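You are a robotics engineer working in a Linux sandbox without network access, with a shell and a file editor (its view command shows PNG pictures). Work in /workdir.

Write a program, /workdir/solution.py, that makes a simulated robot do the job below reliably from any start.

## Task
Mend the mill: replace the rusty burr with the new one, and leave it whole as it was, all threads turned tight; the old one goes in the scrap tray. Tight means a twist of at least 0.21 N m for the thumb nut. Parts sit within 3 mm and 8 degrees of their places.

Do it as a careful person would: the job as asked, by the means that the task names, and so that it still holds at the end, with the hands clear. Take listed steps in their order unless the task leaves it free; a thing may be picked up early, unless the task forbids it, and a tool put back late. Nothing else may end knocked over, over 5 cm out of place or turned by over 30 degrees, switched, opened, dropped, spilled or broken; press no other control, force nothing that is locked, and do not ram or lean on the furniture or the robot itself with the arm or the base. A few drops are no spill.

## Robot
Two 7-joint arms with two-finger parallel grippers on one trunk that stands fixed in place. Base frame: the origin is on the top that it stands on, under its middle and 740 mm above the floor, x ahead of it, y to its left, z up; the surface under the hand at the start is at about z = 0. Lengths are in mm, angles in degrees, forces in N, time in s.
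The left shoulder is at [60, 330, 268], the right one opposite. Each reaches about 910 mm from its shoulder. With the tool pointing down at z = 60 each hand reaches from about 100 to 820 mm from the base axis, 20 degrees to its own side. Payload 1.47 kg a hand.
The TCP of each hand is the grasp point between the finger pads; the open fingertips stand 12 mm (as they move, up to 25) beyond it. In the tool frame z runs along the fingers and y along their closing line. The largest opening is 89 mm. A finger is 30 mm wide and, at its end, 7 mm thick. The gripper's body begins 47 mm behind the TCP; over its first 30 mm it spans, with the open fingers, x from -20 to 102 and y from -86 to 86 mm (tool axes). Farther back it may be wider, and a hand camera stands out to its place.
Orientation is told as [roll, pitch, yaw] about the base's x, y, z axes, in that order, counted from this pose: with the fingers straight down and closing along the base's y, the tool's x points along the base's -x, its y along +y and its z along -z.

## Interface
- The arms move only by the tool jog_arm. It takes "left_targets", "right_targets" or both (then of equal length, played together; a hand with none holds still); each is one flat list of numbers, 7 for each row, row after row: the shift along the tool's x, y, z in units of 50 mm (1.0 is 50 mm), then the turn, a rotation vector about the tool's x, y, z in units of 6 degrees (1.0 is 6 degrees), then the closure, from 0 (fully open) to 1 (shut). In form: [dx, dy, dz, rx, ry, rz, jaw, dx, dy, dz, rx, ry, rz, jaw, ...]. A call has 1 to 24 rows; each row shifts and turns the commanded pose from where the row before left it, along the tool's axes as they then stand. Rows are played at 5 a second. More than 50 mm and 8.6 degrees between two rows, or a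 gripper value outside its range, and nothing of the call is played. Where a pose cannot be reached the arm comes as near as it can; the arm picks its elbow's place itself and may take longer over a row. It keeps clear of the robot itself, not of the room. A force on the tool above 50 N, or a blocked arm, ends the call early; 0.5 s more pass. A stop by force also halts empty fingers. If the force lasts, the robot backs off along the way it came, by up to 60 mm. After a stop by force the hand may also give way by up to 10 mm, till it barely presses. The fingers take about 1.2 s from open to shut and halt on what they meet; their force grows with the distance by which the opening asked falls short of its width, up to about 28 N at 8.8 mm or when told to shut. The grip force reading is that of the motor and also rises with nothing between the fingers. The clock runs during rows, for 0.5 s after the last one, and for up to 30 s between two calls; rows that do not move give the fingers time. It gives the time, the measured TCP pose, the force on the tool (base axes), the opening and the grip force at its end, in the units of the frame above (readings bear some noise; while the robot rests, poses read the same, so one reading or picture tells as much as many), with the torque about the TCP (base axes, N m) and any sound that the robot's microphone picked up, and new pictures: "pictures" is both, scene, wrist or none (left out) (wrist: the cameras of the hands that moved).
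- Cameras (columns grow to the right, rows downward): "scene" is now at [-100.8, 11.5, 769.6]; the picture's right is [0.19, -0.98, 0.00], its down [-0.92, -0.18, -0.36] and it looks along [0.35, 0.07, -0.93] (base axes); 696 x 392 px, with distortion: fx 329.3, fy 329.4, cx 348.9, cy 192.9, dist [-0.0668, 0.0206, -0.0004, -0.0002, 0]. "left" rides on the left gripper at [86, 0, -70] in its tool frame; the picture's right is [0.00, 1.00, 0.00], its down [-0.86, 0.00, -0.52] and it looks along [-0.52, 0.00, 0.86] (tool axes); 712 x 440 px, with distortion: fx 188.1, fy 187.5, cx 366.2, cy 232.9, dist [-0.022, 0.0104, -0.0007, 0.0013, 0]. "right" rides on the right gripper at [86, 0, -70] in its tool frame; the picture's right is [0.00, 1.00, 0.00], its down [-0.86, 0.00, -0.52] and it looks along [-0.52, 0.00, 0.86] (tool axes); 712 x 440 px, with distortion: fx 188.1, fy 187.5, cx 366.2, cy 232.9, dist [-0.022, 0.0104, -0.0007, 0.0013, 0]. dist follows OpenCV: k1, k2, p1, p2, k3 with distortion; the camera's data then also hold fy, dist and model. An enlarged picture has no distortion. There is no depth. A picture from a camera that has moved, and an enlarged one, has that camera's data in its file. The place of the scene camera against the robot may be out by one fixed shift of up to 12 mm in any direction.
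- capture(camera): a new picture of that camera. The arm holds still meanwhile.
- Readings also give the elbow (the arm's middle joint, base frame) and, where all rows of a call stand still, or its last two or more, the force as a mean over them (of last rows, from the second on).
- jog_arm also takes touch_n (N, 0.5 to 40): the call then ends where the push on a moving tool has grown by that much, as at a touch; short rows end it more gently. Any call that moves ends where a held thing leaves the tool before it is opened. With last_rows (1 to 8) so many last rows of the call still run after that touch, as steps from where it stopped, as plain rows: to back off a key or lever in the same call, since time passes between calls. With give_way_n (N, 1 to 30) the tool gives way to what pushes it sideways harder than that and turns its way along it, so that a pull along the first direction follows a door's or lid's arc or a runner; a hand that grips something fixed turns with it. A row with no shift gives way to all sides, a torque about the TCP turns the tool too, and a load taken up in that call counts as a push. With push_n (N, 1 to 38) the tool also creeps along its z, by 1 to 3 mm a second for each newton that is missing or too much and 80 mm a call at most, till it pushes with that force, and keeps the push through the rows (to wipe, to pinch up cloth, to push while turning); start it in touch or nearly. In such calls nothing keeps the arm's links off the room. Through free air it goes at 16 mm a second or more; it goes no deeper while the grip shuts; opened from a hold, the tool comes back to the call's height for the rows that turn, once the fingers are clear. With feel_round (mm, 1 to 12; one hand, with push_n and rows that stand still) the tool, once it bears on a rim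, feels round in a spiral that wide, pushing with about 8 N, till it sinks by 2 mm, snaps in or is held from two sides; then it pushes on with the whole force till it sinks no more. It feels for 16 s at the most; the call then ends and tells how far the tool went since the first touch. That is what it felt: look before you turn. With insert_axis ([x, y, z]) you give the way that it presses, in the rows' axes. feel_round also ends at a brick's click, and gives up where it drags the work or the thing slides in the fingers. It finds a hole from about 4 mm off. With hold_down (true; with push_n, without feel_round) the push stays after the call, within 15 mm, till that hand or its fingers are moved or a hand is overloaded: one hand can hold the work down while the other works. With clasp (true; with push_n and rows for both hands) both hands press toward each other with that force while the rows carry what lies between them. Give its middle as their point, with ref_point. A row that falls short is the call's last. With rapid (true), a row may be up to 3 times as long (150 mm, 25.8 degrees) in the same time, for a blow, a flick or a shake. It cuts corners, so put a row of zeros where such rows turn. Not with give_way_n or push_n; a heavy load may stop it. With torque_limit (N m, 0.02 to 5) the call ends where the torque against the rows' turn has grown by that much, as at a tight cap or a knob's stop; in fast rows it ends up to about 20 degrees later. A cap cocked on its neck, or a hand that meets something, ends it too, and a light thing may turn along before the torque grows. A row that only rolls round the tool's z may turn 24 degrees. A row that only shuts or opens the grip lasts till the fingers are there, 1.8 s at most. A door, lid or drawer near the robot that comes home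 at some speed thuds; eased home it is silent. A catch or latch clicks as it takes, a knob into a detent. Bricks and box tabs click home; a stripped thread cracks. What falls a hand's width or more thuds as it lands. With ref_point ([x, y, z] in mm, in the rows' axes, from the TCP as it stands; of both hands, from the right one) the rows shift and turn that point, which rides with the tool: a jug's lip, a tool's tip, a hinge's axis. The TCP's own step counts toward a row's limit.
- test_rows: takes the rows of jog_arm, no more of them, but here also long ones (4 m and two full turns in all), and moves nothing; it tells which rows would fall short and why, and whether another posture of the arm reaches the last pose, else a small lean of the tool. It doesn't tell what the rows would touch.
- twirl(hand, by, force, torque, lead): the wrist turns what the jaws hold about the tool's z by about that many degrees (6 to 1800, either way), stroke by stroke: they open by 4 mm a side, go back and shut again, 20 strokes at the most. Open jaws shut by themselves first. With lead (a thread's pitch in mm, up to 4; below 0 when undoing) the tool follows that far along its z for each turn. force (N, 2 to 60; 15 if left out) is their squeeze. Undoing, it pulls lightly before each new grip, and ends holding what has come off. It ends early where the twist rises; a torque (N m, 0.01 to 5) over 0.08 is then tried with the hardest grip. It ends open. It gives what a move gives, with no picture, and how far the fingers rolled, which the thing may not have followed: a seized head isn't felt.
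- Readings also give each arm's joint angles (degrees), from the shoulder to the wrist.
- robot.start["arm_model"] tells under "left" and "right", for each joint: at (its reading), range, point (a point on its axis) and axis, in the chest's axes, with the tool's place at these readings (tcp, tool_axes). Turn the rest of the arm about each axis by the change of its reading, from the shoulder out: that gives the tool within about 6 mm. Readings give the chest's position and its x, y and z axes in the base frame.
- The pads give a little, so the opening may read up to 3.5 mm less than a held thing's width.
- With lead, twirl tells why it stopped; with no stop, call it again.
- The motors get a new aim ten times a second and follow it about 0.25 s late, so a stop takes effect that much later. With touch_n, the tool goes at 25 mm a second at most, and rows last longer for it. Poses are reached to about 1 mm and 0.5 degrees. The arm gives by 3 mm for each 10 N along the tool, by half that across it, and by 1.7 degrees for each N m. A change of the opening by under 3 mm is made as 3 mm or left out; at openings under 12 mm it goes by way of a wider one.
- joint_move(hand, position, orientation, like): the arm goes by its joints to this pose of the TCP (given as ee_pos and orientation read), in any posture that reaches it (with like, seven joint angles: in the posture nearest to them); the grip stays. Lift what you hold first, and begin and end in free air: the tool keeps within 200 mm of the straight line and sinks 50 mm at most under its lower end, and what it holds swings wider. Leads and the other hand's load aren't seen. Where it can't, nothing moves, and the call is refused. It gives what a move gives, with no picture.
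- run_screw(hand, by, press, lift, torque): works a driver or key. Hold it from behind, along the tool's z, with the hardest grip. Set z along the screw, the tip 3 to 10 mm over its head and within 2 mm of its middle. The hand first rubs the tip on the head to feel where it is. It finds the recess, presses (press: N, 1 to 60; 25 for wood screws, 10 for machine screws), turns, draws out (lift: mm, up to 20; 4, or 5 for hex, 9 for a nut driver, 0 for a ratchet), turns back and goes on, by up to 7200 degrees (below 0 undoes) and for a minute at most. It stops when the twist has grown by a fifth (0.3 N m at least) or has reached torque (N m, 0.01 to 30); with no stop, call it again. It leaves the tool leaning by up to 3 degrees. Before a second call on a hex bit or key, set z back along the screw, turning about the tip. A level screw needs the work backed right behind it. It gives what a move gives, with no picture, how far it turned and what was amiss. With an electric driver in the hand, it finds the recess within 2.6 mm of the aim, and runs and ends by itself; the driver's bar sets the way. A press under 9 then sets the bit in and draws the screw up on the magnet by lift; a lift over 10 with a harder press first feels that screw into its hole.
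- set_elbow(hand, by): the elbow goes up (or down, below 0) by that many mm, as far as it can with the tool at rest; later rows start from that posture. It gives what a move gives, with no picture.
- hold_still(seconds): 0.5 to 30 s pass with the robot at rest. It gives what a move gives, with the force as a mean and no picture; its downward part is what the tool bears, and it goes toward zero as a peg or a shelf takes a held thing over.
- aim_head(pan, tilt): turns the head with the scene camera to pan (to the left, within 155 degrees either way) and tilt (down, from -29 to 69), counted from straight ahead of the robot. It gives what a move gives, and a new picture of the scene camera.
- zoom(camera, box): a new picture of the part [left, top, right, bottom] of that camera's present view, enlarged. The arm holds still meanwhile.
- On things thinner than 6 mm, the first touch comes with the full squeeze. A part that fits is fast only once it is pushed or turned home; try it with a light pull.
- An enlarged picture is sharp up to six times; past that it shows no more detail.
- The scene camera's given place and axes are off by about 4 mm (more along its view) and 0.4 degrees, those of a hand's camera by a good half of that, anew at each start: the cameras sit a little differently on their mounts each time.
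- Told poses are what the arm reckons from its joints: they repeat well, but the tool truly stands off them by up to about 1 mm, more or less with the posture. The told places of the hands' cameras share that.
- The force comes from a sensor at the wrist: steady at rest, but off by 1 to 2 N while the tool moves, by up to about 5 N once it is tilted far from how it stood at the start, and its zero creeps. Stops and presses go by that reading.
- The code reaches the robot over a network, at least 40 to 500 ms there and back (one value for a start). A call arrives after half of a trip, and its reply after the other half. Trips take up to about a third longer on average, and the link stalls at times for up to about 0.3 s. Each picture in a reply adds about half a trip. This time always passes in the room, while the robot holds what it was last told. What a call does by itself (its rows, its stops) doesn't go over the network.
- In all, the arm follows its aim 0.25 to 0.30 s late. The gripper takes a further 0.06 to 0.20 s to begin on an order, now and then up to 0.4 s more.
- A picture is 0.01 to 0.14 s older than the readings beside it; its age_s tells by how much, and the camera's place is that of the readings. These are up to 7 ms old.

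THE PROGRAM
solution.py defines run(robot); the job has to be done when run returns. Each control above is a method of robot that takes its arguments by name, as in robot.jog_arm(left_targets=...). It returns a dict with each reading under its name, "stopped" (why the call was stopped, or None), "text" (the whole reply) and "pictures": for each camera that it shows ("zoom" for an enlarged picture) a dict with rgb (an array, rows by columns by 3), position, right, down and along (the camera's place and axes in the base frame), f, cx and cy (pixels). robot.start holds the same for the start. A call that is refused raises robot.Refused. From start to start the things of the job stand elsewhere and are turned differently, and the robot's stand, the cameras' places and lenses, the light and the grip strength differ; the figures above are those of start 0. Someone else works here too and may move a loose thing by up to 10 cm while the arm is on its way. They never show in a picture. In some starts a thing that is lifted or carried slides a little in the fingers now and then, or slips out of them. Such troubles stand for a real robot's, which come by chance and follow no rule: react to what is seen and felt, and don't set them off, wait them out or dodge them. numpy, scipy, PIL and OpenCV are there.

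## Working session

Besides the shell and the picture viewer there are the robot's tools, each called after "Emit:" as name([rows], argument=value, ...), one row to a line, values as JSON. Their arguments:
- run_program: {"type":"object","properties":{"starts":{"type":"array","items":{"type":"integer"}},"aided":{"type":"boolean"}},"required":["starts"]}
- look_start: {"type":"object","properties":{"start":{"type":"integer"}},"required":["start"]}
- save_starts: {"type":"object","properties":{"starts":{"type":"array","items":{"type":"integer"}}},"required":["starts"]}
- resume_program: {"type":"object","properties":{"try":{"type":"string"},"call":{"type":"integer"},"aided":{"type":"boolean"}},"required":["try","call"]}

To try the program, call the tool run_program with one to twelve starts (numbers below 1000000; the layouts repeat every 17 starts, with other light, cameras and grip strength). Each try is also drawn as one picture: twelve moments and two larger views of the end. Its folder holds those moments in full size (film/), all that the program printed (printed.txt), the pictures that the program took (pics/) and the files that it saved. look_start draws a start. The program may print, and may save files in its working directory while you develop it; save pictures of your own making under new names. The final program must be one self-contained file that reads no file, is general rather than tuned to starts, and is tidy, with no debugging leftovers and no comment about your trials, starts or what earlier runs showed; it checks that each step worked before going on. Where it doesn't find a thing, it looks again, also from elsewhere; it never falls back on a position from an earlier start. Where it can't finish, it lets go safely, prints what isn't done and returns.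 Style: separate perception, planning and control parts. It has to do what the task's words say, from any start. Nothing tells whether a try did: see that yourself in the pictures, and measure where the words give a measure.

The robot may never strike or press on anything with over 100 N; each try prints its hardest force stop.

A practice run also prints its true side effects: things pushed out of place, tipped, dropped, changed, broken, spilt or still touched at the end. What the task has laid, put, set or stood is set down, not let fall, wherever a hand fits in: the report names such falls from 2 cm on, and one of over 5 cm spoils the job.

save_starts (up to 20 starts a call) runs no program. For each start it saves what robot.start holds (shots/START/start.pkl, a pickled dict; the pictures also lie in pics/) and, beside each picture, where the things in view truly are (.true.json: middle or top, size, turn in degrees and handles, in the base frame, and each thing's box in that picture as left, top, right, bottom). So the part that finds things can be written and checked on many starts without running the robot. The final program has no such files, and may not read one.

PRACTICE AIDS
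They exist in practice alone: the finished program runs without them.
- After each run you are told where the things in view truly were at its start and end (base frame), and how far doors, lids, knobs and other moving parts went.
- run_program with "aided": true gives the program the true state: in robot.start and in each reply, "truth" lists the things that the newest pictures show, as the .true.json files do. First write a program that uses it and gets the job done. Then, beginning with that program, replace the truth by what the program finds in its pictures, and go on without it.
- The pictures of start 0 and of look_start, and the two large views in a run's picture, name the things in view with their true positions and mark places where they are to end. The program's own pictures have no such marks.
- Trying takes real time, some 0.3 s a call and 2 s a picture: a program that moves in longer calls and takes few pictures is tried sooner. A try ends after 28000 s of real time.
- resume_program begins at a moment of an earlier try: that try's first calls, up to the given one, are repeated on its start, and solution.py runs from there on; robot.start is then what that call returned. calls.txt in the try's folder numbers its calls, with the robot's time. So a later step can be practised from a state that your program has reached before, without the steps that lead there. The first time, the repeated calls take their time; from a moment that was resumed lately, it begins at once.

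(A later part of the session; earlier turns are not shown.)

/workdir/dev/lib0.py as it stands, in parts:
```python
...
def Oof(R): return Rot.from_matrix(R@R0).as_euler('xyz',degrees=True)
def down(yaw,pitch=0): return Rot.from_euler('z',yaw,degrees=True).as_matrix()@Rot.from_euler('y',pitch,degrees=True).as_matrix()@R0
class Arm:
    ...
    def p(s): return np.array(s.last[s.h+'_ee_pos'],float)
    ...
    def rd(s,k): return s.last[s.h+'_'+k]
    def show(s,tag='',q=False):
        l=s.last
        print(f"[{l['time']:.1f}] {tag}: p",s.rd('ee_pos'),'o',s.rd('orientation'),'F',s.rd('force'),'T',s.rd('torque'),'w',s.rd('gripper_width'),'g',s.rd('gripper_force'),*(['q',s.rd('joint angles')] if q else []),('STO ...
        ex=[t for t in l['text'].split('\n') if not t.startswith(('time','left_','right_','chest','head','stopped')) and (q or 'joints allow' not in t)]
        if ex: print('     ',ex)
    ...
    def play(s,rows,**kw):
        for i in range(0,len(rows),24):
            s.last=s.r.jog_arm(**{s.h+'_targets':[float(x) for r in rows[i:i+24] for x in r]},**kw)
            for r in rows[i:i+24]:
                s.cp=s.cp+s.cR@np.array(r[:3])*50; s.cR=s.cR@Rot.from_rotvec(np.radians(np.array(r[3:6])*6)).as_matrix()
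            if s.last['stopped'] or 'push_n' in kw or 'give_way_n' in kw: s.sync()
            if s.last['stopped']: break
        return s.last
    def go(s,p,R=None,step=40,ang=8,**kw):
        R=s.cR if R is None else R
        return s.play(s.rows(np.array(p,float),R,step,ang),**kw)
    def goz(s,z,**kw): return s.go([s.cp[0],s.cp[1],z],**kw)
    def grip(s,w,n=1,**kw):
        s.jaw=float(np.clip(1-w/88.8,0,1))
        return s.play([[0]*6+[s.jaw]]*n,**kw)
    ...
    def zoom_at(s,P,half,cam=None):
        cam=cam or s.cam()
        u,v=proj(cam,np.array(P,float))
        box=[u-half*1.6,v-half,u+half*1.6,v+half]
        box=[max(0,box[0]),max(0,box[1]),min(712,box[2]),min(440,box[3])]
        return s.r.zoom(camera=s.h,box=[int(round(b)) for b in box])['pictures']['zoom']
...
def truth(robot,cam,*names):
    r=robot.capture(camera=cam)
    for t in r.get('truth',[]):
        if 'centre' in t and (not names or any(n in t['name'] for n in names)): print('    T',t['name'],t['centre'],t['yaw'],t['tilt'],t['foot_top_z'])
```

View /tmp/m.png

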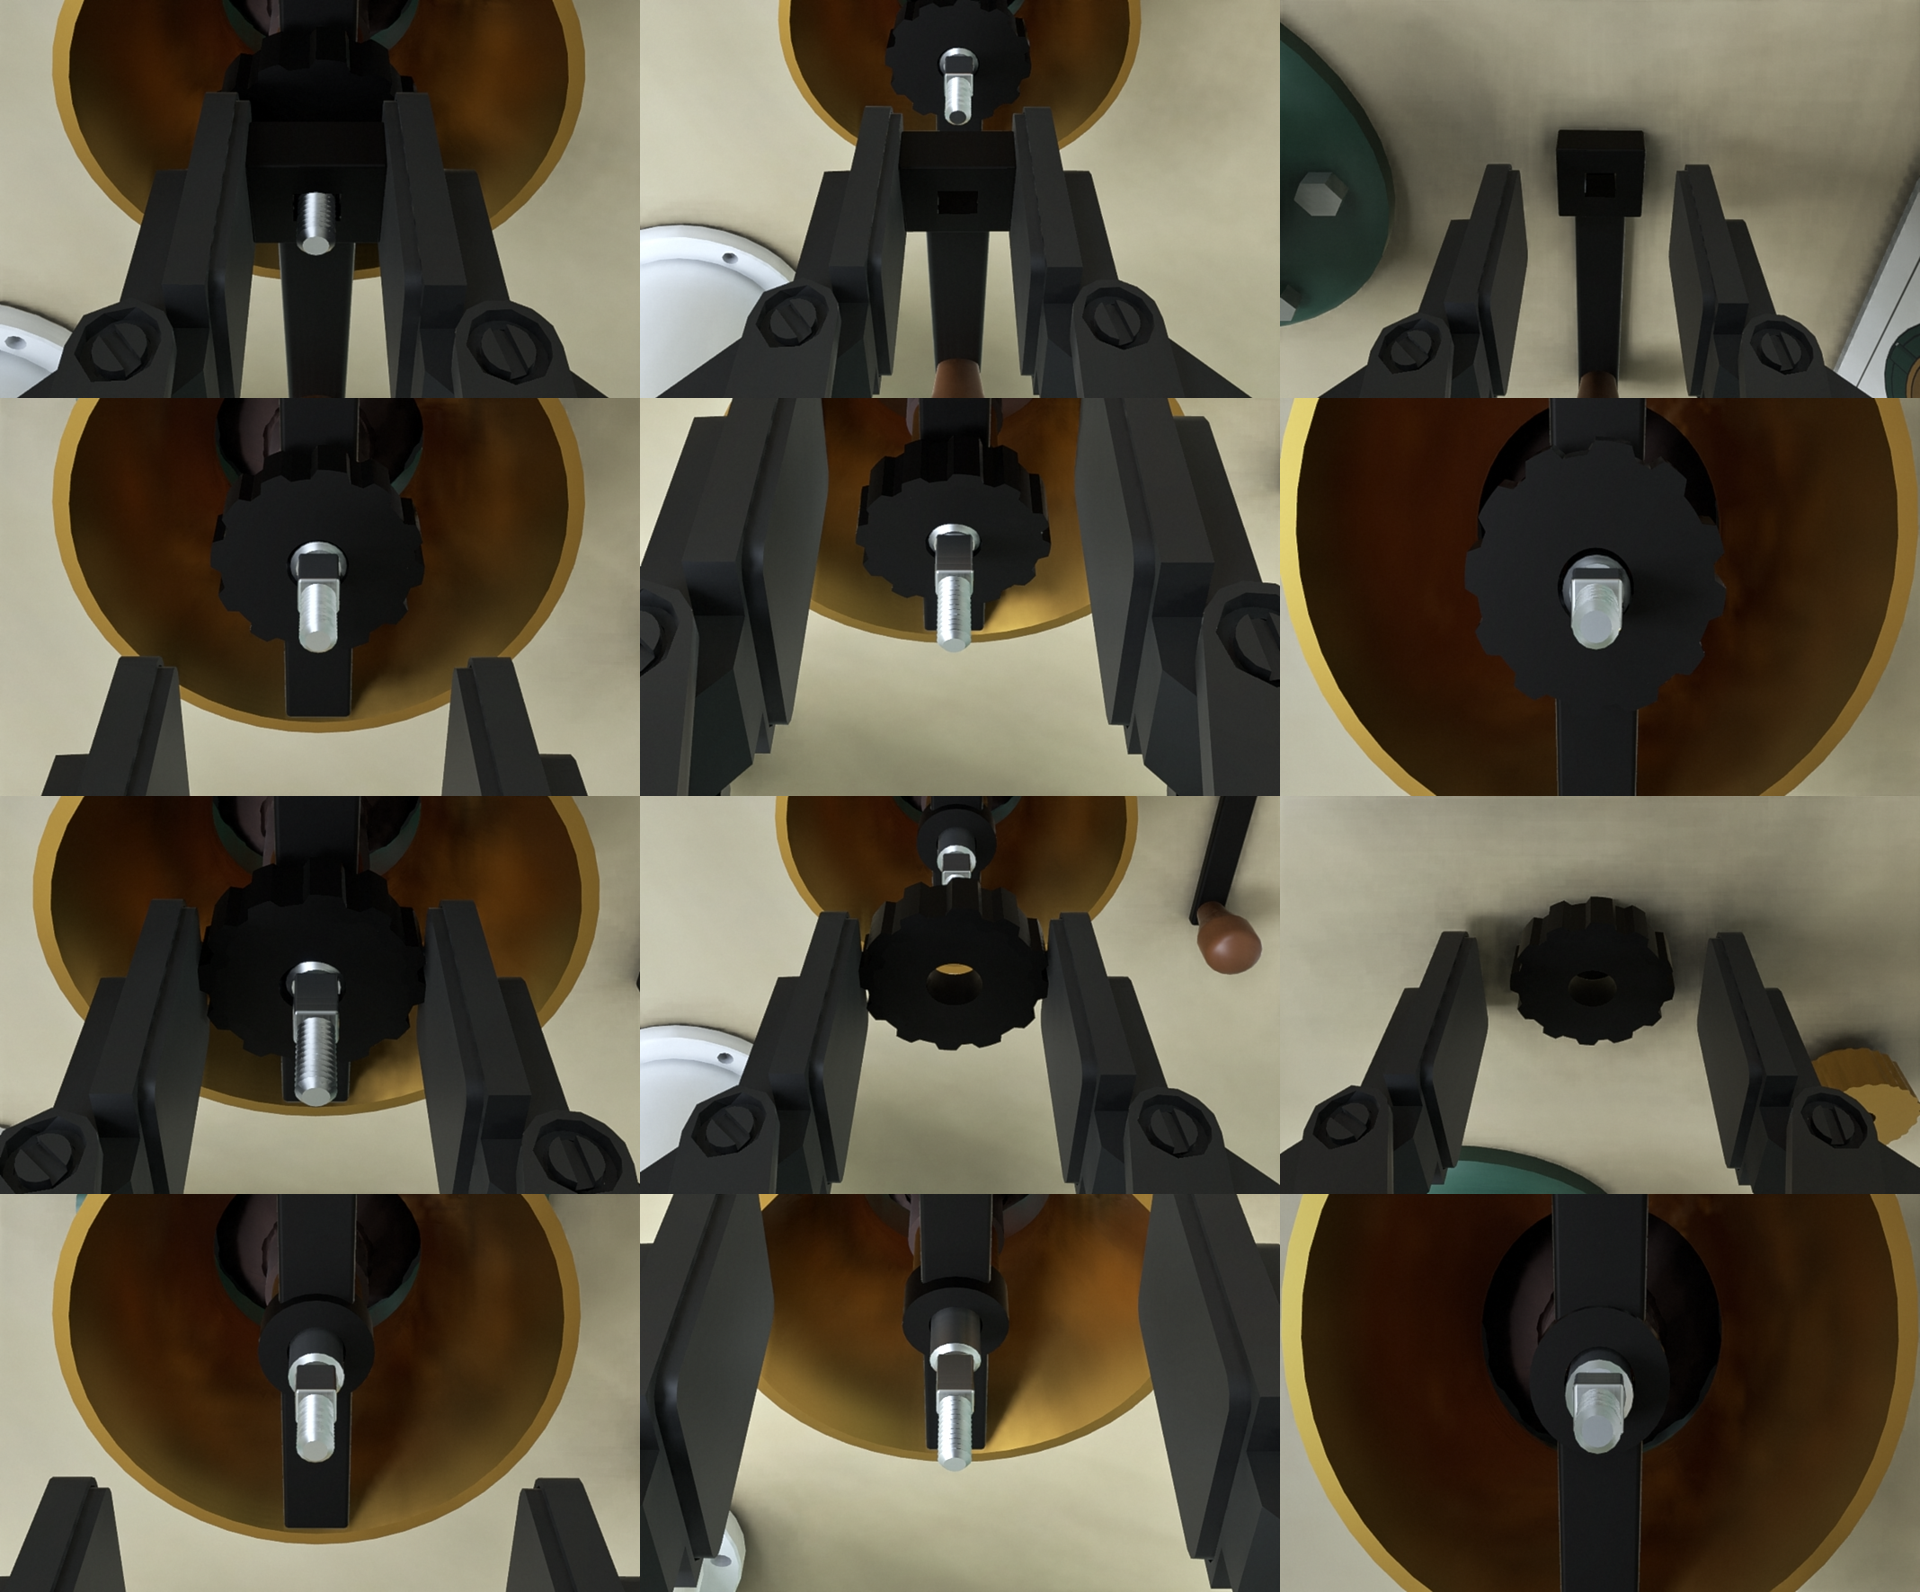

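View /tmp/m2.png

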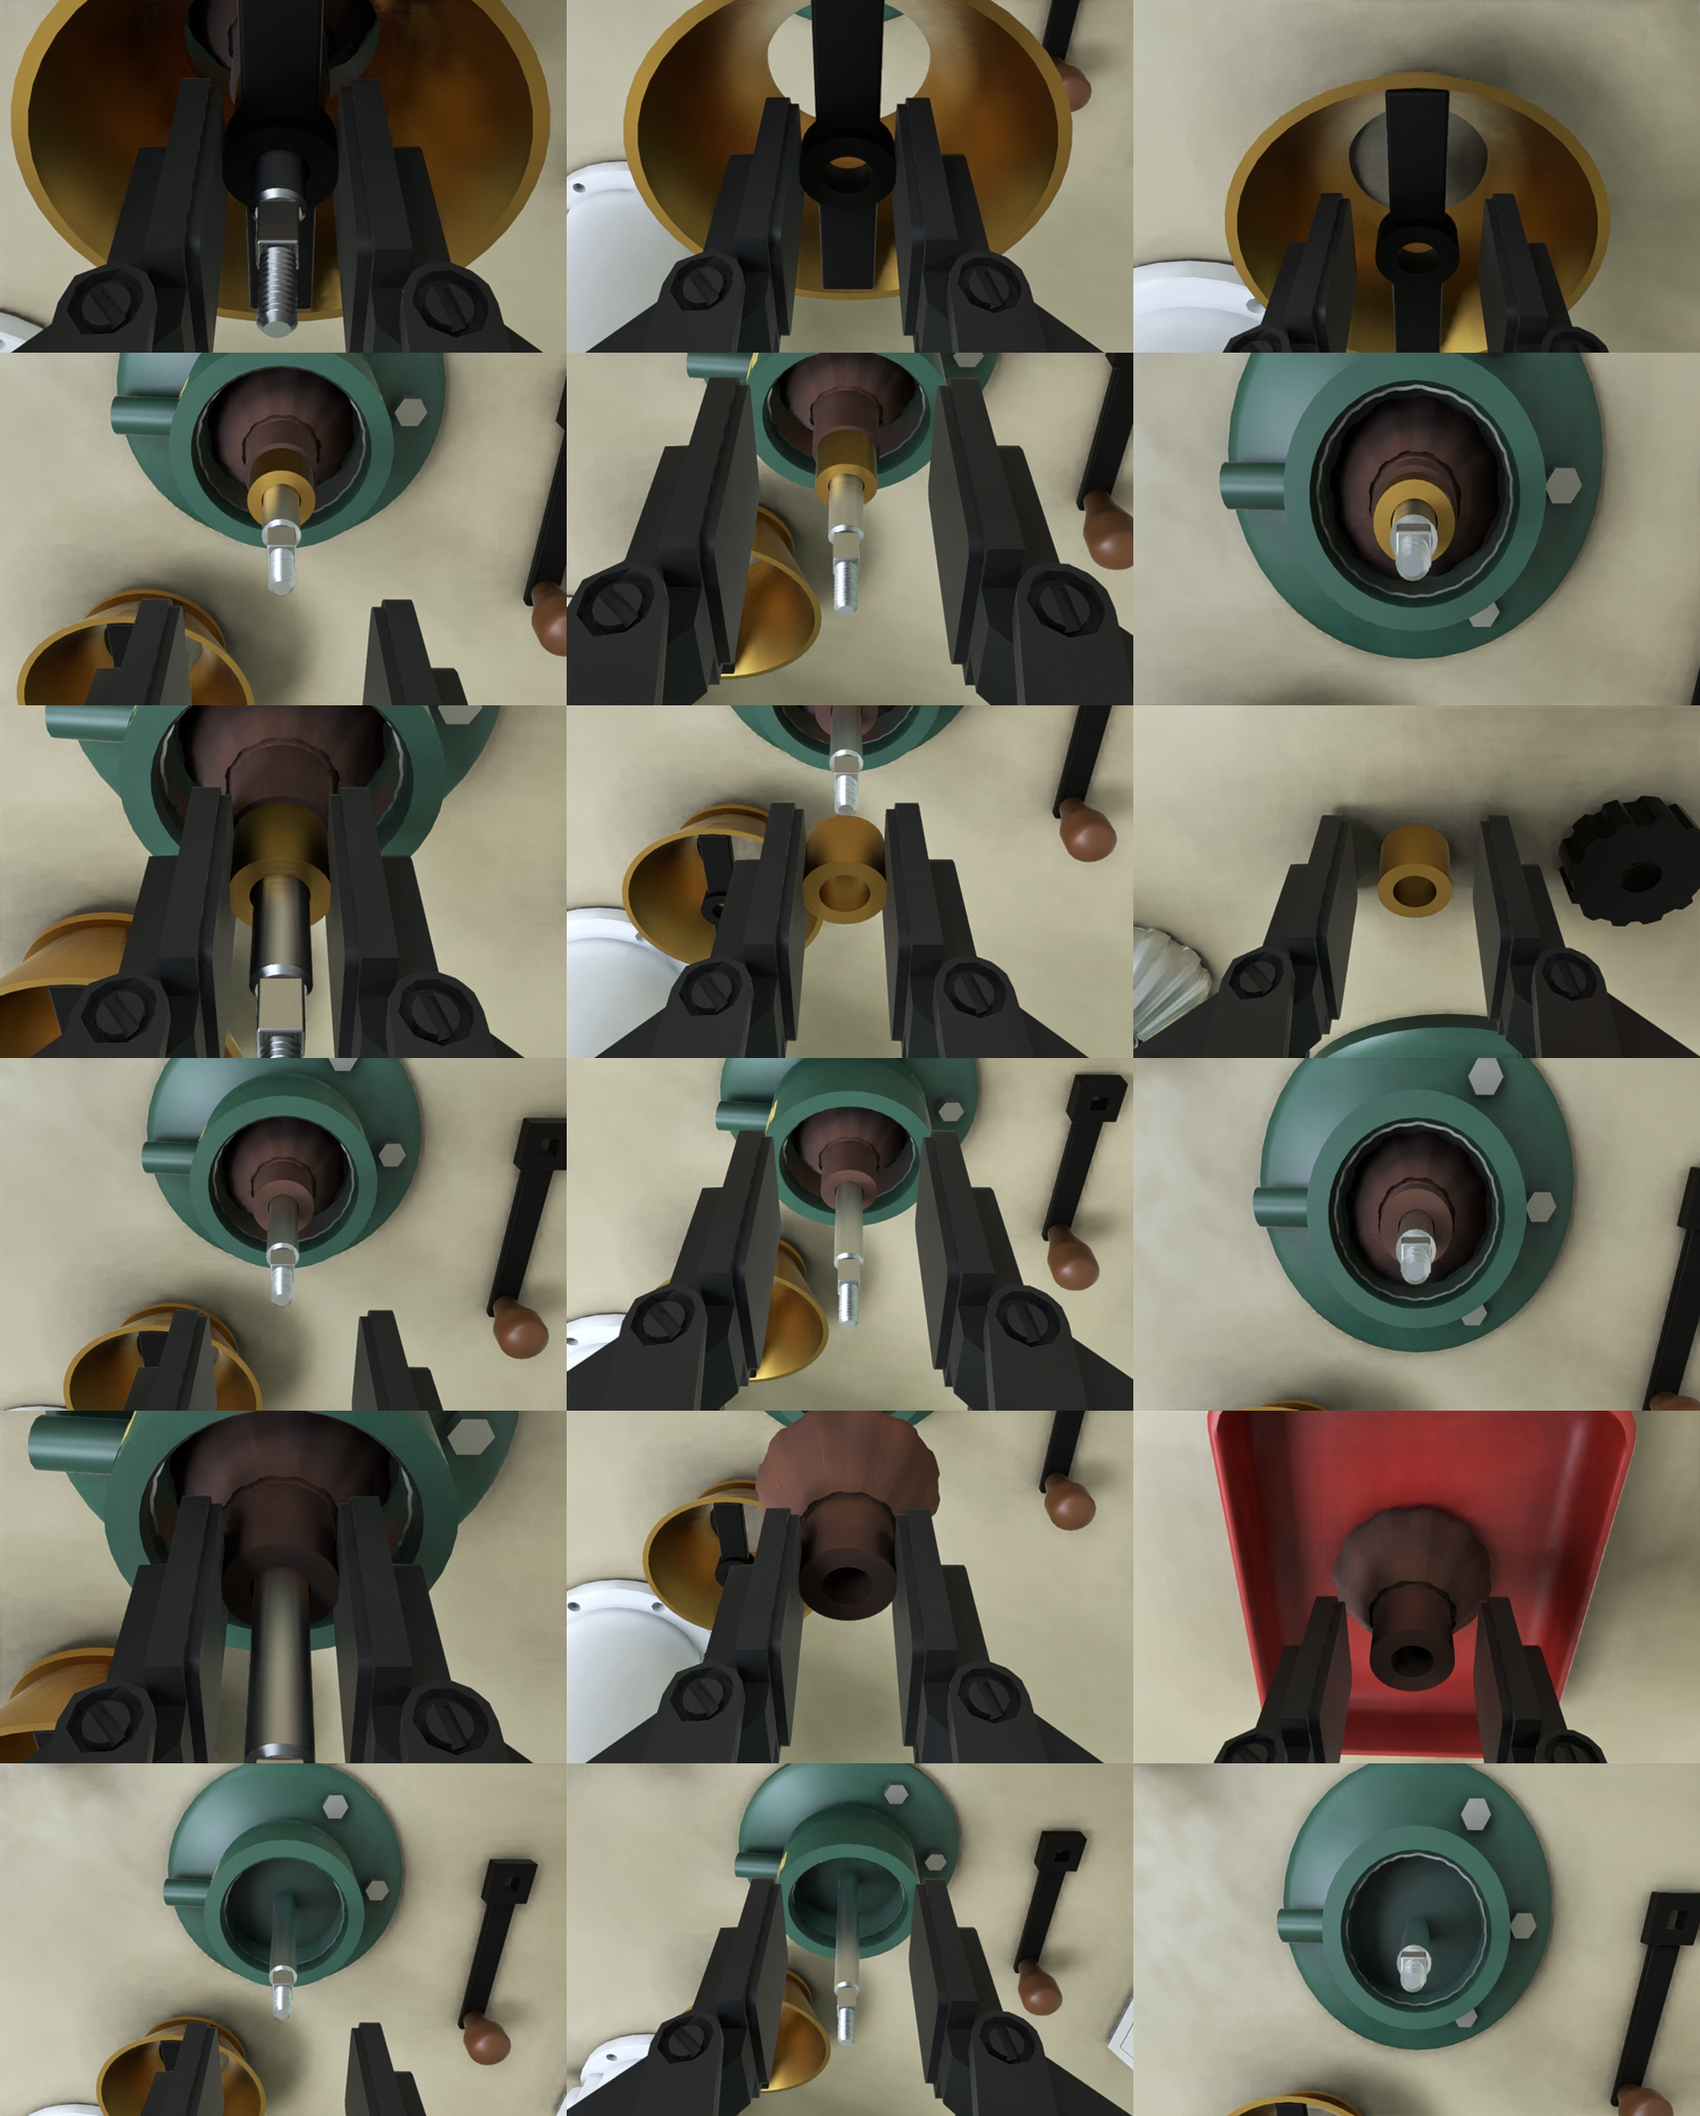

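```bash
cd /workdir
cat > dev/e6.py <<'EOF'
def run(robot):
    L=Arm(robot,'left')
    M=[212,-100]
    for yaw in (-90,0,-45,-135,180):
        rows=L.rows(np.array([105,-14,200.]),down(yaw),step=400,ang=200)+[[0,0,145/50,0,0,0,L.jaw]]
        r=robot.test_rows(left_targets=[float(x) for r in rows for x in r]); print(yaw,r['text'], [k for k in r])
    def put(name,spot,tip0,w,tipmill,h,yaw=-90,off=(0,0)):
        L.goz(200); L.grip(w+14); L.go(list(spot)+[200],down(yaw))
        L.goz(tip0+45); L.goz(tip0+25,step=8,touch_n=4); L.show('at '+name)
        L.grip(0,2); L.show('grip')
        z=tipmill+25
        L.goz(z+h); L.go([M[0]+off[0],M[1]+off[1],z+h],down(-90)); truth(robot,'left',name)
        L.zoom_at(M+[tipmill+h],60)
        L.goz(z-4,step=4,touch_n=5); L.show('down')
        truth(robot,'left',name)
        L.grip(w+14,2); truth(robot,'left',name); L.zoom_at(M+[tipmill+8],60); L.goz(200)
    put('burr',[105,-14],30,22,56,103,yaw=0)
    put('bush',[200,40],2,19,68,62)
    put('hopper',[151,-221],38,22,82,84)
    put('collar',[259,40],2,38,93,37)
    put('crank',[330,-98],2,22,103,27)
EOF
cat dev/lib0.py dev/e6.py > solution.py
```

```text
(no output)
```

Emit:
resume_program(try="008_start0", call=172, aided=true)

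```text
start 0: the program ran to its end; ended at 522 s after 85 calls; force stops 0; side effects: none; picture: runs/009_start0/film.png
truly, at the start (base frame, mm): new burr middle [105.0, -14.0, 20.0], turned -28.0 degrees; brass hopper middle [212.0, -100.0, 68.0], turned -90.0 degrees; notched collar middle [212.0, -100.0, 96.0], turned -90.0 degrees; mill crank middle [212.0, -145.0, 121.0], turned -90.0 degrees; thumb nut middle [212.0, -100.0, 118.0], turned -90.0 degrees; rusty burr middle [212.0, -100.0, 46.0], turned -90.0 degrees; scrap tray top [247.0, 167.0, 4.0], turned 88.0 degrees; leaflet middle [512.0, -68.0, 133.0], turned -92.0 degrees; scrap tray middle [247.0, 167.0, 13.0], turned 88.0 degrees
truly, at the end (base frame, mm): new burr middle [105.0, -14.0, 20.0], turned -28.0 degrees; brass bush middle [212.0, -100.0, 34.0], turned -104.0 degrees; brass hopper middle [211.0, -100.0, 68.0], turned -90.0 degrees; notched collar middle [212.0, -100.0, 96.0], turned -88.0 degrees; mill crank middle [212.0, -148.0, 116.0], turned -90.0 degrees; thumb nut middle [330.0, 0.0, 8.0], turned 177.0 degrees; rusty burr middle [246.0, 167.0, 24.0], turned -90.0 degrees; scrap tray top [247.0, 167.0, 4.0], turned 88.0 degrees; leaflet middle [512.0, -68.0, 133.0], turned -92.0 degrees; scrap tray middle [247.0, 167.0, 13.0], turned 88.0 degrees
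 40.0]
    T rusty burr [246.0, 167.0, 24.0] -90.0 0 [4.0, 44.0]
[457.4] at bush: p [199.6, 39.6, 26.5] o [-0.3, -0.2, -89.8] F [-0.8, -0.4, 0.3] T [0.06, -0.12, 0.01] w 32.8 g 0.0 
[459.1] grip: p [199.6, 39.6, 26.6] o [-0.3, -0.2, -89.8] F [-0.8, -0.4, 0.5] T [0.06, -0.11, 0.02] w 18.8 g 27.5 
    T brass bush [212.0, -100.0, 136.0] -90.0 0 [129.0, 144.0]
[466.2] down: p [211.8, -99.9, 88.8] o [-0.3, -0.2, -89.8] F [-0.8, -0.5, 0.1] T [0.08, -0.12, 0.02] w 18.8 g 27.1 
    T brass bush [212.0, -100.0, 70.0] -98.0 0 [63.0, 78.0]
    T brass bush [212.0, -100.0, 34.0] -104.0 0 [26.0, 41.0]
[475.7] at hopper: p [150.8, -221.3, 62.9] o [-0.3, -0.1, -89.8] F [-0.5, -0.5, 0.2] T [0.06, -0.08, 0.02] w 35.5 g 0.0 
[477.3] grip: p [150.9, -221.3, 62.9] o [-0.3, -0.1, -89.8] F [-0.2, -0.4, 0.3] T [0.06, -0.05, 0.01] w 22.0 g 28.0 
    T brass hopper [211.0, -99.0, 151.0] -90.0 0 [128.0, 175.0]
[485.9] down: p [211.9, -100.9, 107.0] o [-0.2, -0.2, -89.8] F [-0.8, -0.5, 1.0] T [0.08, -0.18, 0.02] w 22.0 g 27.7 STOP stopped in row 23 (left hand): the force on the tool changed by as much as was asked; the 
    T brass hopper [212.0, -100.0, 68.0] -90.0 0 [44.0, 91.0]
    T brass hopper [212.0, -100.0, 68.0] -90.0 0 [44.0, 91.0]
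[495.2] at collar: p [259.4, 40.9, 26.4] o [0.1, 0.1, -90.4] F [-0.7, -0.7, 0.2] T [0.1, -0.11, 0.02] w 52.5 g 0.1 
[496.8] grip: p [259.3, 40.8, 26.5] o [0.2, 0.0, -90.5] F [-0.5, -0.9, 0.8] T [0.1, -0.1, 0.01] w 38.0 g 27.9 
    T notched collar [211.0, -101.0, 133.0] -89.0 0 [128.0, 138.0]
[503.0] down: p [212.1, -99.5, 117.4] o [0.1, 0.1, -90.5] F [-0.7, -0.4, 0.8] T [0.11, -0.12, 0.02] w 38.0 g 28.2 STOP stopped in row 11 (left hand): the force on the tool changed by as much as was asked; the 
    T notched collar [212.0, -100.0, 96.0] -89.0 0 [91.0, 101.0]
    T notched collar [212.0, -100.0, 96.0] -89.0 0 [91.0, 101.0]
[512.3] at crank: p [329.6, -97.1, 27.0] o [0.1, 0.1, -89.7] F [-0.7, -0.8, 0.4] T [0.11, -0.1, 0.02] w 36.0 g 0.0 
[513.9] grip: p [329.5, -97.0, 26.9] o [0.1, 0.1, -89.8] F [-0.9, -0.5, 0.3] T [0.09, -0.11, 0.01] w 22.0 g 27.9 
    T mill crank [211.0, -145.0, 148.0] -90.0 0 [128.0, 169.0]
[519.2] down: p [211.5, -99.9, 127.8] o [0.1, -0.1, -89.8] F [-0.1, -0.4, 1.0] T [0.17, -0.07, 0.02] w 22.0 g 27.8 STOP stopped in row 8 (left hand): the force on the tool changed by as much as was asked; the c
    T mill crank [212.0, -145.0, 122.0] -90.0 0 [101.0, 142.0]
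    T mill crank [212.0, -148.0, 116.0] -90.0 11 [85.0, 147.0]
```

```bash
cd /workdir; d=$(ls -d runs/* | tail -1); echo $d; head -c 3500 $d/printed.txt | cut -c1-400; tail -1 $d/calls.txt
```

```text
runs/009_start0
-90 every row is in reach ['stopped', 'text', 'every row is in reach', 'truth', 'pictures']
0 left hand would fall short: row 2 (row 2: the arm would meet the robot's body; short by 47.0 mm and 0.0 degrees; no clear posture reaches the last pose from here; it does with the tool turned by [-11.0, 11.0, 0.0] degrees about the base axes) ['stopped', 'text', 'left hand would fall short', 'truth', 'pictures']
-45 every row is in reach ['stopped', 'text', 'every row is in reach', 'truth', 'pictures']
-135 left hand would fall short: row 2 (row 2: joint 2, 7 at its end (1 is at the shoulder); short by 32.0 mm and 0.0 degrees; another posture of the arm reaches the last pose) ['stopped', 'text', 'left hand would fall short', 'truth', 'pictures']
180 left hand would fall short: row 1, 2 (row 1: joint 2, 7 at its end (1 is at the shoulder); short by 78.0 mm and 51.0 degrees; another posture of the arm reaches the last pose) ['stopped', 'text', 'left hand would fall short', 'truth', 'pictures']
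[436.1] at burr: p [105.5, -13.9, 101.0] o [-0.1, 0.3, 0.0] F [-0.5, -0.4, 0.5] T [0.07, -0.07, 0.01] w 34.5 g 0.1 
      ["left hand out of reach, approached as far as the arm can: row 1 (row 1: the arm would meet the robot's body; short by 6.0 mm and 0.0 degrees)"]
[437.7] grip: p [104.4, -14.1, 100.8] o [-0.1, 0.3, 0.0] F [-0.8, -0.5, 0.4] T [0.08, -0.13, 0.01] w 0.0 g 23.3 
    T new burr [105.0, -14.0, 20.0] -28.0 0 [0.0, 40.0]
    T rusty burr [246.0, 167.0, 24.0] -90.0 0 [4.0, 44.0]
[447.8] down: p [212.2, -100.3, 146.5] o [0.0, 0.3, -89.9] F [-1.1, 0.7, 2.5] T [0.09, -0.08, 0.01] w 0.0 g 22.5 STOP stopped in row 23 (left hand): the force on the tool changed by as much as was asked; the 
    T new burr [105.0, -14.0, 20.0] -28.0 0 [0.0, 40.0]
    T rusty burr [246.0, 167.0, 24.0] -90.0 0 [4.0, 44.0]
    T new burr [105.0, -14.0, 20.0] -28.0 0 [0.0, 40.0]
    T rusty burr [246.0, 167.0, 24.0] -90.0 0 [4.0, 44.0]
[457.4] at bush: p [199.6, 39.6, 26.5] o [-0.3, -0.2, -89.8] F [-0.8, -0.4, 0.3] T [0.06, -0.12, 0.01] w 32.8 g 0.0 
[459.1] grip: p [199.6, 39.6, 26.6] o [-0.3, -0.2, -89.8] F [-0.8, -0.4, 0.5] T [0.06, -0.11, 0.02] w 18.8 g 27.5 
    T brass bush [212.0, -100.0, 136.0] -90.0 0 [129.0, 144.0]
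[466.2] down: p [211.8, -99.9, 88.8] o [-0.3, -0.2, -89.8] F [-0.8, -0.5, 0.1] T [0.08, -0.12, 0.02] w 18.8 g 27.1 
    T brass bush [212.0, -100.0, 70.0] -98.0 0 [63.0, 78.0]
    T brass bush [212.0, -100.0, 34.0] -104.0 0 [26.0, 41.0]
[475.7] at hopper: p [150.8, -221.3, 62.9] o [-0.3, -0.1, -89.8] F [-0.5, -0.5, 0.2] T [0.06, -0.08, 0.02] w 35.5 g 0.0 
[477.3] grip: p [150.9, -221.3, 62.9] o [-0.3, -0.1, -89.8] F [-0.2, -0.4, 0.3] T [0.06, -0.05, 0.01] w 22.0 g 28.0 
    T brass hopper [211.0, -99.0, 151.0] -90.0 0 [128.0, 175.0]
[485.9] down: p [211.9, -100.9, 107.0] o [-0.2, -0.2, -89.8] F [-0.8, -0.5, 1.0] T [0.08, -0.18, 0.02] w 22.0 g 27.7 STOP stopped in row 23 (left hand): the force on the tool changed by as much as was asked; the 
    T brass hopper [212.0, -100.0, 68.0] -90.0 0 [44.0, 91.0]
    T brass hopper [212.0, -100.0, 68.0] -90.0 0 [44.0, 91.0]
[495.2] at collar: p [259.4, 40.9, 26.4] o [0.1, 0.1, -90.4] F [-0.7, -0.7, 0.2] T [0.1, -0.11, 0.02] w 52.5 g 0.1 
[496.8] grip: p [259.3, 40.8, 26.5] o [0.2, 0.0, -90.5] F [-0.5, -0.9, 0.8] T [0.1, -0.1, 0.01] w 38.0 g 27.9 
    T notched collar [211.0, -101.0, 133.0] -89.0 0 [128.0, 138.0]
[503.0] down: p [212.1, -99.5, 117.4] o [0.1, 0.1, -90.5] F [-0.7, -0.4, 0.8] T [0.11, -0.12, 0.02] w 38
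257 522.1 s jog_arm
```

```bash
cd /workdir; cat > dev/e7.py <<'EOF'
def run(robot):
    L=Arm(robot,'left')
    M=[212,-100]
    def roll(deg,per=24,dz=0,**kw):
        n=int(np.ceil(abs(deg)/per))
        return L.play([[0,0,dz/n/50,0,0,deg/n/6,L.jaw]]*n,**kw)
    L.go([330,0,200],down(0)); L.grip(43); L.goz(50); L.goz(27,step=8); L.grip(0,2); L.show('grip')
    L.goz(165); L.go(M+[165],down(0)); roll(-180); L.show('above',1); truth(robot,'left','nut','crank')
    L.go(M+[152]); L.show('hover')
    L.goz(138,step=1.5,touch_n=4); L.show('down'); truth(robot,'left','nut','crank')
    L.zoom_at(M+[120],45)
    for k in range(3):
        roll(72,push_n=5,torque_limit=0.2); L.show('turn'); truth(robot,'left','nut','crank')
    L.zoom_at(M+[120],45)
    for k in range(10):
        L.grip(38); z=L.p[2]
        L.go([M[0],M[1],z],down(Oof(L.R)[2])); roll(-216); L.grip(0); L.show('regrip')
        roll(216,dz=0.6,torque_limit=0.15); L.show('turn'); truth(robot,'left','nut','crank')
        if L.last['stopped']: break
    L.zoom_at(M+[120],45)
    for k in range(8):
        roll(3,per=1.5); L.show('tight')
        if abs(L.rd('torque')[2])>0.4: break
    truth(robot,'left','nut','crank')
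    L.grip(38); L.zoom_at(M+[120],45); truth(robot,'left')
EOF
cat dev/lib0.py dev/e7.py > solution.py
```

```text
(no output)
```

Emit:
resume_program(try="009_start0", call=257, aided=true)

```text
start 0: the program ran to its end; ended at 570 s after 45 calls; force stops 0; side effects: none; picture: runs/010_start0/film.png
truly, at the start (base frame, mm): new burr middle [105.0, -14.0, 20.0], turned -28.0 degrees; brass hopper middle [212.0, -100.0, 68.0], turned -90.0 degrees; notched collar middle [212.0, -100.0, 96.0], turned -90.0 degrees; mill crank middle [212.0, -145.0, 121.0], turned -90.0 degrees; thumb nut middle [212.0, -100.0, 118.0], turned -90.0 degrees; rusty burr middle [212.0, -100.0, 46.0], turned -90.0 degrees; scrap tray top [247.0, 167.0, 4.0], turned 88.0 degrees; leaflet middle [512.0, -68.0, 133.0], turned -92.0 degrees; scrap tray middle [247.0, 167.0, 13.0], turned 88.0 degrees
truly, at the end (base frame, mm): new burr middle [105.0, -14.0, 20.0], turned -28.0 degrees; brass bush middle [212.0, -100.0, 34.0], turned -103.0 degrees; brass hopper middle [212.0, -100.0, 68.0], turned -90.0 degrees; notched collar middle [212.0, -100.0, 97.0], turned -90.0 degrees; mill crank middle [211.0, -147.0, 116.0], turned -89.0 degrees; thumb nut middle [212.0, -100.0, 123.0], turned -155.0 degrees; rusty burr middle [246.0, 167.0, 24.0], turned -90.0 degrees; scrap tray top [247.0, 167.0, 4.0], turned 88.0 degrees; scrap tray middle [247.0, 167.0, 13.0], turned 88.0 degrees; leaflet middle [512.0, -68.0, 133.0], turned -92.0 degrees
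 147.0]
    T thumb nut [212.0, -100.0, 124.0] 131.0 0 [116.0, 132.0]
[549.5] regrip: p [210.7, -100.0, 140.5] o [0.1, -0.1, 179.7] F [-0.8, -3.8, 0.2] T [0.13, -0.09, -0.02] w 28.5 g 27.7 
[552.3] turn: p [213.0, -100.6, 140.1] o [-0.1, -0.3, -35.9] F [3.3, -5.7, 0.5] T [0.19, -0.15, 0.05] w 28.0 g 27.7 
    T mill crank [212.0, -147.0, 116.0] -90.0 10 [86.0, 147.0]
    T thumb nut [212.0, -100.0, 123.0] -84.0 0 [115.0, 131.0]
[558.4] regrip: p [211.0, -99.8, 138.3] o [-0.2, 0.1, -179.8] F [-0.6, -3.9, 0.3] T [0.13, -0.11, 0.01] w 28.8 g 27.6 
[559.7] turn: p [210.8, -98.9, 138.4] o [-0.4, -0.2, 134.4] F [-1.7, -1.0, 0.5] T [0.19, -0.08, -0.05] w 28.8 g 27.7 STOP stopped in row 4 (left hand): the torque grew by the amount asked; the commanded pose is n
    T mill crank [213.0, -147.0, 118.0] -86.0 9 [89.0, 147.0]
    T thumb nut [212.0, -100.0, 123.0] -132.0 0 [115.0, 131.0]
[561.0] tight: p [210.8, -98.9, 138.4] o [-0.4, -0.2, 131.7] F [-1.3, -1.1, 0.2] T [0.14, -0.09, 0.05] w 28.8 g 28.0 
[562.0] tight: p [210.9, -98.8, 138.4] o [-0.4, -0.2, 128.8] F [-0.7, -1.0, 0.3] T [0.19, -0.13, 0.04] w 28.8 g 27.9 
[563.0] tight: p [210.9, -98.8, 138.4] o [-0.4, -0.2, 126.0] F [-0.4, -0.9, 0.3] T [0.18, -0.1, 0.04] w 28.8 g 28.1 
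[564.1] tight: p [211.0, -98.7, 138.4] o [-0.4, -0.2, 122.8] F [-0.4, -1.0, 0.3] T [0.16, -0.09, 0.04] w 28.8 g 27.6 
[565.1] tight: p [211.1, -98.7, 138.4] o [-0.4, -0.2, 119.7] F [-1.0, -1.0, 0.5] T [0.14, -0.12, 0.04] w 28.8 g 27.5 
[566.2] tight: p [211.1, -98.6, 138.4] o [-0.4, -0.2, 116.7] F [-0.8, -1.1, 0.4] T [0.19, -0.08, 0.04] w 28.8 g 27.6 
[567.2] tight: p [211.2, -98.6, 138.4] o [-0.4, -0.2, 113.7] F [-0.5, -0.5, 0.3] T [0.12, -0.13, 0.04] w 28.8 g 27.8 
[568.2] tight: p [211.3, -98.6, 138.4] o [-0.4, -0.2, 110.9] F [-0.5, -0.7, 0.4] T [0.16, -0.11, 0.04] w 28.8 g 27.5 
    T mill crank [211.0, -147.0, 116.0] -89.0 11 [85.0, 147.0]
    T thumb nut [212.0, -100.0, 123.0] -155.0 0 [115.0, 131.0]
    T new burr [105.0, -14.0, 20.0] -28.0 0 [0.0, 40.0]
    T brass bush [212.0, -100.0, 34.0] -103.0 0 [26.0, 41.0]
    T brass hopper [212.0, -100.0, 68.0] -90.0 0 [44.0, 91.0]
    T notched collar [212.0, -100.0, 97.0] -90.0 6 [90.0, 104.0]
    T mill crank [211.0, -147.0, 116.0] -89.0 11 [85.0, 147.0]
    T thumb nut [212.0, -100.0, 123.0] -155.0 0 [115.0, 131.0]
    T rusty burr [246.0, 167.0, 24.0] -90.0 0 [4.0, 44.0]
    T scrap tray [247.0, 167.0, 13.0] 88.0 0 [0.0, 26.0]
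    T leaflet [512.0, -68.0, 133.0] -92.0 0 [0.0, 265.0]
```

```bash
cd /workdir; d=$(ls -d runs/* | tail -1); echo $d; head -n 30 $d/printed.txt | cut -c1-250; tail -1 $d/calls.txt
```

```text
runs/010_start0
[530.9] grip: p [331.0, -1.0, 27.3] o [-0.1, -0.1, -0.2] F [-0.5, -0.8, 0.6] T [0.13, -0.08, 0.02] w 28.8 g 28.1 
[536.1] above: p [212.0, -100.4, 165.3] o [0.0, 0.0, 179.7] F [0.0, -1.1, -0.8] T [0.14, 0.0, 0.01] w 28.0 g 27.7 q [-8.2, 10.7, 80.9, 125.4, -13.1, 53.7, 80.1] 
      ["left joints allow a turn about the tool's z of: [290.0, -100.0]"]
    T mill crank [212.0, -148.0, 116.0] -90.0 11 [86.0, 147.0]
    T thumb nut [213.0, -101.0, 146.0] -13.0 0 [138.0, 154.0]
[537.1] hover: p [212.1, -100.8, 151.4] o [-0.1, 0.0, 179.5] F [-0.5, -1.0, -0.2] T [0.15, -0.07, 0.02] w 28.0 g 27.8 
[538.7] down: p [211.8, -100.5, 148.4] o [-0.1, 0.0, 179.9] F [-1.1, -0.7, 0.1] T [0.16, -0.05, 0.02] w 28.0 g 28.0 STOP stopped in row 5 (left hand): the force on the tool changed by as much as was asked; the c
    T mill crank [212.0, -148.0, 116.0] -90.0 11 [86.0, 147.0]
    T thumb nut [213.0, -101.0, 129.0] -12.0 0 [121.0, 137.0]
[540.3] turn: p [211.4, -99.1, 145.7] o [-0.2, 0.0, 107.7] F [-2.0, 1.6, -0.4] T [0.23, -0.03, 0.02] w 28.0 g 27.6 
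    T mill crank [212.0, -148.0, 116.0] -90.0 11 [86.0, 147.0]
    T thumb nut [212.0, -101.0, 127.0] -85.0 0 [119.0, 135.0]
[541.8] turn: p [213.0, -99.3, 142.8] o [-0.1, -0.2, 35.9] F [-0.3, 4.7, 3.6] T [0.14, -0.23, 0.04] w 28.0 g 27.8 
    T mill crank [212.0, -148.0, 116.0] -90.0 11 [86.0, 147.0]
    T thumb nut [212.0, -100.0, 124.0] -157.0 0 [116.0, 132.0]
[543.3] turn: p [212.9, -101.2, 142.6] o [0.0, -0.2, -36.3] F [0.9, 1.5, 2.3] T [-0.02, 0.02, 0.04] w 28.0 g 28.2 
    T mill crank [212.0, -148.0, 116.0] -90.0 11 [86.0, 147.0]
    T thumb nut [212.0, -100.0, 124.0] 131.0 0 [116.0, 132.0]
[549.5] regrip: p [210.7, -100.0, 140.5] o [0.1, -0.1, 179.7] F [-0.8, -3.8, 0.2] T [0.13, -0.09, -0.02] w 28.5 g 27.7 
[552.3] turn: p [213.0, -100.6, 140.1] o [-0.1, -0.3, -35.9] F [3.3, -5.7, 0.5] T [0.19, -0.15, 0.05] w 28.0 g 27.7 
    T mill crank [212.0, -147.0, 116.0] -90.0 10 [86.0, 147.0]
    T thumb nut [212.0, -100.0, 123.0] -84.0 0 [115.0, 131.0]
[558.4] regrip: p [211.0, -99.8, 138.3] o [-0.2, 0.1, -179.8] F [-0.6, -3.9, 0.3] T [0.13, -0.11, 0.01] w 28.8 g 27.6 
[559.7] turn: p [210.8, -98.9, 138.4] o [-0.4, -0.2, 134.4] F [-1.7, -1.0, 0.5] T [0.19, -0.08, -0.05] w 28.8 g 27.7 STOP stopped in row 4 (left hand): the torque grew by the amount asked; the commanded pose is n
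    T mill crank [213.0, -147.0, 118.0] -86.0 9 [89.0, 147.0]
    T thumb nut [212.0, -100.0, 123.0] -132.0 0 [115.0, 131.0]
[561.0] tight: p [210.8, -98.9, 138.4] o [-0.4, -0.2, 131.7] F [-1.3, -1.1, 0.2] T [0.14, -0.09, 0.05] w 28.8 g 28.0 
[562.0] tight: p [210.9, -98.8, 138.4] o [-0.4, -0.2, 128.8] F [-0.7, -1.0, 0.3] T [0.19, -0.13, 0.04] w 28.8 g 27.9 
[563.0] tight: p [210.9, -98.8, 138.4] o [-0.4, -0.2, 126.0] F [-0.4, -0.9, 0.3] T [0.18, -0.1, 0.04] w 28.8 g 28.1 
[564.1] tight: p [211.0, -98.7, 138.4] o [-0.4, -0.2, 122.8] F [-0.4, -1.0, 0.3] T [0.16, -0.09, 0.04] w 28.8 g 27.6 
302 569.8 s capture
```

```bash
cd /workdir; cat > dev/e7.py <<'EOF'
def run(robot):
    L=Arm(robot,'left')
    M=[212,-100]
    def roll(deg,per=24,dz=0,**kw):
        n=int(np.ceil(abs(deg)/per))
        return L.play([[0,0,dz/n/50,0,0,deg/n/6,L.jaw]]*n,**kw)
    def tr():
        r=robot.capture(camera='left'); t={t['name']:t for t in r['truth']}
        n=t['thumb nut']; c=t['mill crank']
        print('    nut',n['centre'],n['yaw'],n['tilt'],'crank',c['centre'],c['yaw'],c['tilt'])
        return n
    L.go([330,0,200],down(0)); L.grip(43); L.goz(50); L.goz(30,step=8); L.grip(0,2); L.show('grip')
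    L.goz(165); L.go(M+[165],down(0)); roll(-200); L.show('above',1); tr()
    L.goz(155); L.goz(144.5,step=1.5); L.show('down'); n=tr()
    for k in range(12):
        for j in range(2 if k<7 else 10):
            if k<7: roll(120,dz=0.33,torque_limit=0.15)
            else: roll(24,per=6,dz=0.066,torque_limit=0.12)
            L.show('turn'); n=tr()
            if L.last['stopped']: break
        if L.last['stopped']: break
        L.grip(38); roll(-240); L.grip(0); L.show('regrip')
    L.zoom_at(M+[120],45)
    for k in range(25):
        roll(1.5,per=1.5); L.show('tight'); tr()
        if abs(L.rd('torque')[2])>0.7: break
    L.grip(38); L.zoom_at(M+[120],45); tr()
EOF
cat dev/lib0.py dev/e7.py > solution.py
```

```text
(no output)
```

Emit:
resume_program(try="009_start0", call=257, aided=true)

```text
start 0: the program ran to its end; ended at 674 s after 163 calls; force stops 0; side effects: none; picture: runs/011_start0/film.png
truly, at the start (base frame, mm): new burr middle [105.0, -14.0, 20.0], turned -28.0 degrees; brass hopper middle [212.0, -100.0, 68.0], turned -90.0 degrees; notched collar middle [212.0, -100.0, 96.0], turned -90.0 degrees; mill crank middle [212.0, -145.0, 121.0], turned -90.0 degrees; thumb nut middle [212.0, -100.0, 118.0], turned -90.0 degrees; rusty burr middle [212.0, -100.0, 46.0], turned -90.0 degrees; scrap tray top [247.0, 167.0, 4.0], turned 88.0 degrees; leaflet middle [512.0, -68.0, 133.0], turned -92.0 degrees; scrap tray middle [247.0, 167.0, 13.0], turned 88.0 degrees
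truly, at the end (base frame, mm): new burr middle [105.0, -14.0, 20.0], turned -28.0 degrees; brass bush middle [212.0, -100.0, 34.0], turned -103.0 degrees; brass hopper middle [211.0, -101.0, 68.0], turned -90.0 degrees; notched collar middle [212.0, -100.0, 96.0], turned -93.0 degrees; mill crank middle [208.0, -145.0, 121.0], turned -96.0 degrees; thumb nut middle [212.0, -100.0, 118.0], turned -28.0 degrees; rusty burr middle [246.0, 167.0, 24.0], turned -90.0 degrees; scrap tray top [247.0, 167.0, 4.0], turned 88.0 degrees; leaflet middle [512.0, -68.0, 133.0], turned -92.0 degrees; scrap tray middle [247.0, 167.0, 13.0], turned 88.0 degrees
2, 0.17] w 28.8 g 27.9 
    nut [212.0, -100.0, 118.0] -10.0 0 crank [209.0, -145.0, 121.0] -94.0 0
[662.2] tight: p [211.7, -100.0, 137.2] o [-0.2, 0.3, 175.7] F [-1.0, -0.9, 0.4] T [0.09, -0.12, 0.22] w 28.8 g 27.9 
    nut [212.0, -100.0, 118.0] -12.0 0 crank [209.0, -145.0, 121.0] -94.0 0
[663.1] tight: p [211.7, -100.0, 137.2] o [-0.2, 0.3, 174.4] F [-1.3, -0.7, 0.5] T [0.11, -0.16, 0.18] w 28.8 g 28.2 
    nut [212.0, -100.0, 118.0] -13.0 0 crank [209.0, -145.0, 121.0] -94.0 0
[664.1] tight: p [211.7, -100.0, 137.1] o [-0.2, 0.3, 172.9] F [-1.6, -0.3, 0.6] T [0.08, -0.2, 0.2] w 28.8 g 27.2 
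    nut [212.0, -100.0, 118.0] -15.0 0 crank [209.0, -145.0, 121.0] -94.0 0
[665.1] tight: p [211.7, -100.0, 137.1] o [-0.2, 0.3, 171.5] F [-0.7, -0.6, 0.3] T [0.02, -0.03, 0.2] w 28.8 g 28.2 
    nut [212.0, -100.0, 118.0] -16.0 0 crank [209.0, -145.0, 121.0] -94.0 0
[666.0] tight: p [211.7, -100.0, 137.1] o [-0.2, 0.3, 170.0] F [-0.8, -0.9, 0.2] T [0.14, -0.11, 0.23] w 28.8 g 28.2 
    nut [212.0, -100.0, 118.0] -18.0 0 crank [209.0, -145.0, 121.0] -95.0 0
[667.0] tight: p [211.7, -100.0, 137.1] o [-0.2, 0.3, 168.3] F [-0.8, -0.6, 0.4] T [0.15, -0.18, 0.18] w 28.8 g 28.1 
    nut [212.0, -100.0, 118.0] -19.0 0 crank [208.0, -145.0, 121.0] -95.0 0
[668.0] tight: p [211.7, -100.0, 137.1] o [-0.2, 0.3, 167.0] F [-0.8, -0.8, 0.4] T [0.18, -0.21, 0.15] w 28.8 g 27.9 
    nut [212.0, -100.0, 118.0] -21.0 0 crank [208.0, -145.0, 121.0] -95.0 0
[668.9] tight: p [211.7, -100.0, 137.1] o [-0.2, 0.3, 165.2] F [-1.2, -1.0, 0.3] T [0.14, -0.06, 0.27] w 28.8 g 28.2 
    nut [212.0, -100.0, 118.0] -22.0 0 crank [208.0, -145.0, 121.0] -95.0 0
[669.9] tight: p [211.7, -100.0, 137.1] o [-0.2, 0.3, 163.9] F [-1.6, -0.3, 0.9] T [0.12, -0.18, 0.25] w 28.8 g 27.8 
    nut [212.0, -100.0, 118.0] -24.0 0 crank [208.0, -145.0, 121.0] -95.0 0
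[670.9] tight: p [211.7, -100.0, 137.1] o [-0.2, 0.3, 162.6] F [-1.3, -1.1, 0.4] T [0.08, -0.1, 0.26] w 28.8 g 28.3 
    nut [212.0, -100.0, 118.0] -25.0 0 crank [208.0, -145.0, 121.0] -95.0 0
[671.8] tight: p [211.7, -100.0, 137.0] o [-0.1, 0.3, 160.8] F [-1.1, -0.5, 0.6] T [0.02, -0.08, 0.27] w 28.8 g 27.3 
    nut [212.0, -100.0, 118.0] -27.0 0 crank [208.0, -145.0, 121.0] -95.0 0
[672.8] tight: p [211.8, -100.0, 137.0] o [-0.1, 0.3, 159.6] F [-0.9, -0.8, 0.6] T [0.07, -0.07, 0.29] w 28.8 g 27.6 
    nut [212.0, -100.0, 118.0] -28.0 0 crank [208.0, -145.0, 121.0] -96.0 0
    nut [212.0, -100.0, 118.0] -28.0 0 crank [208.0, -145.0, 121.0] -96.0 0
```

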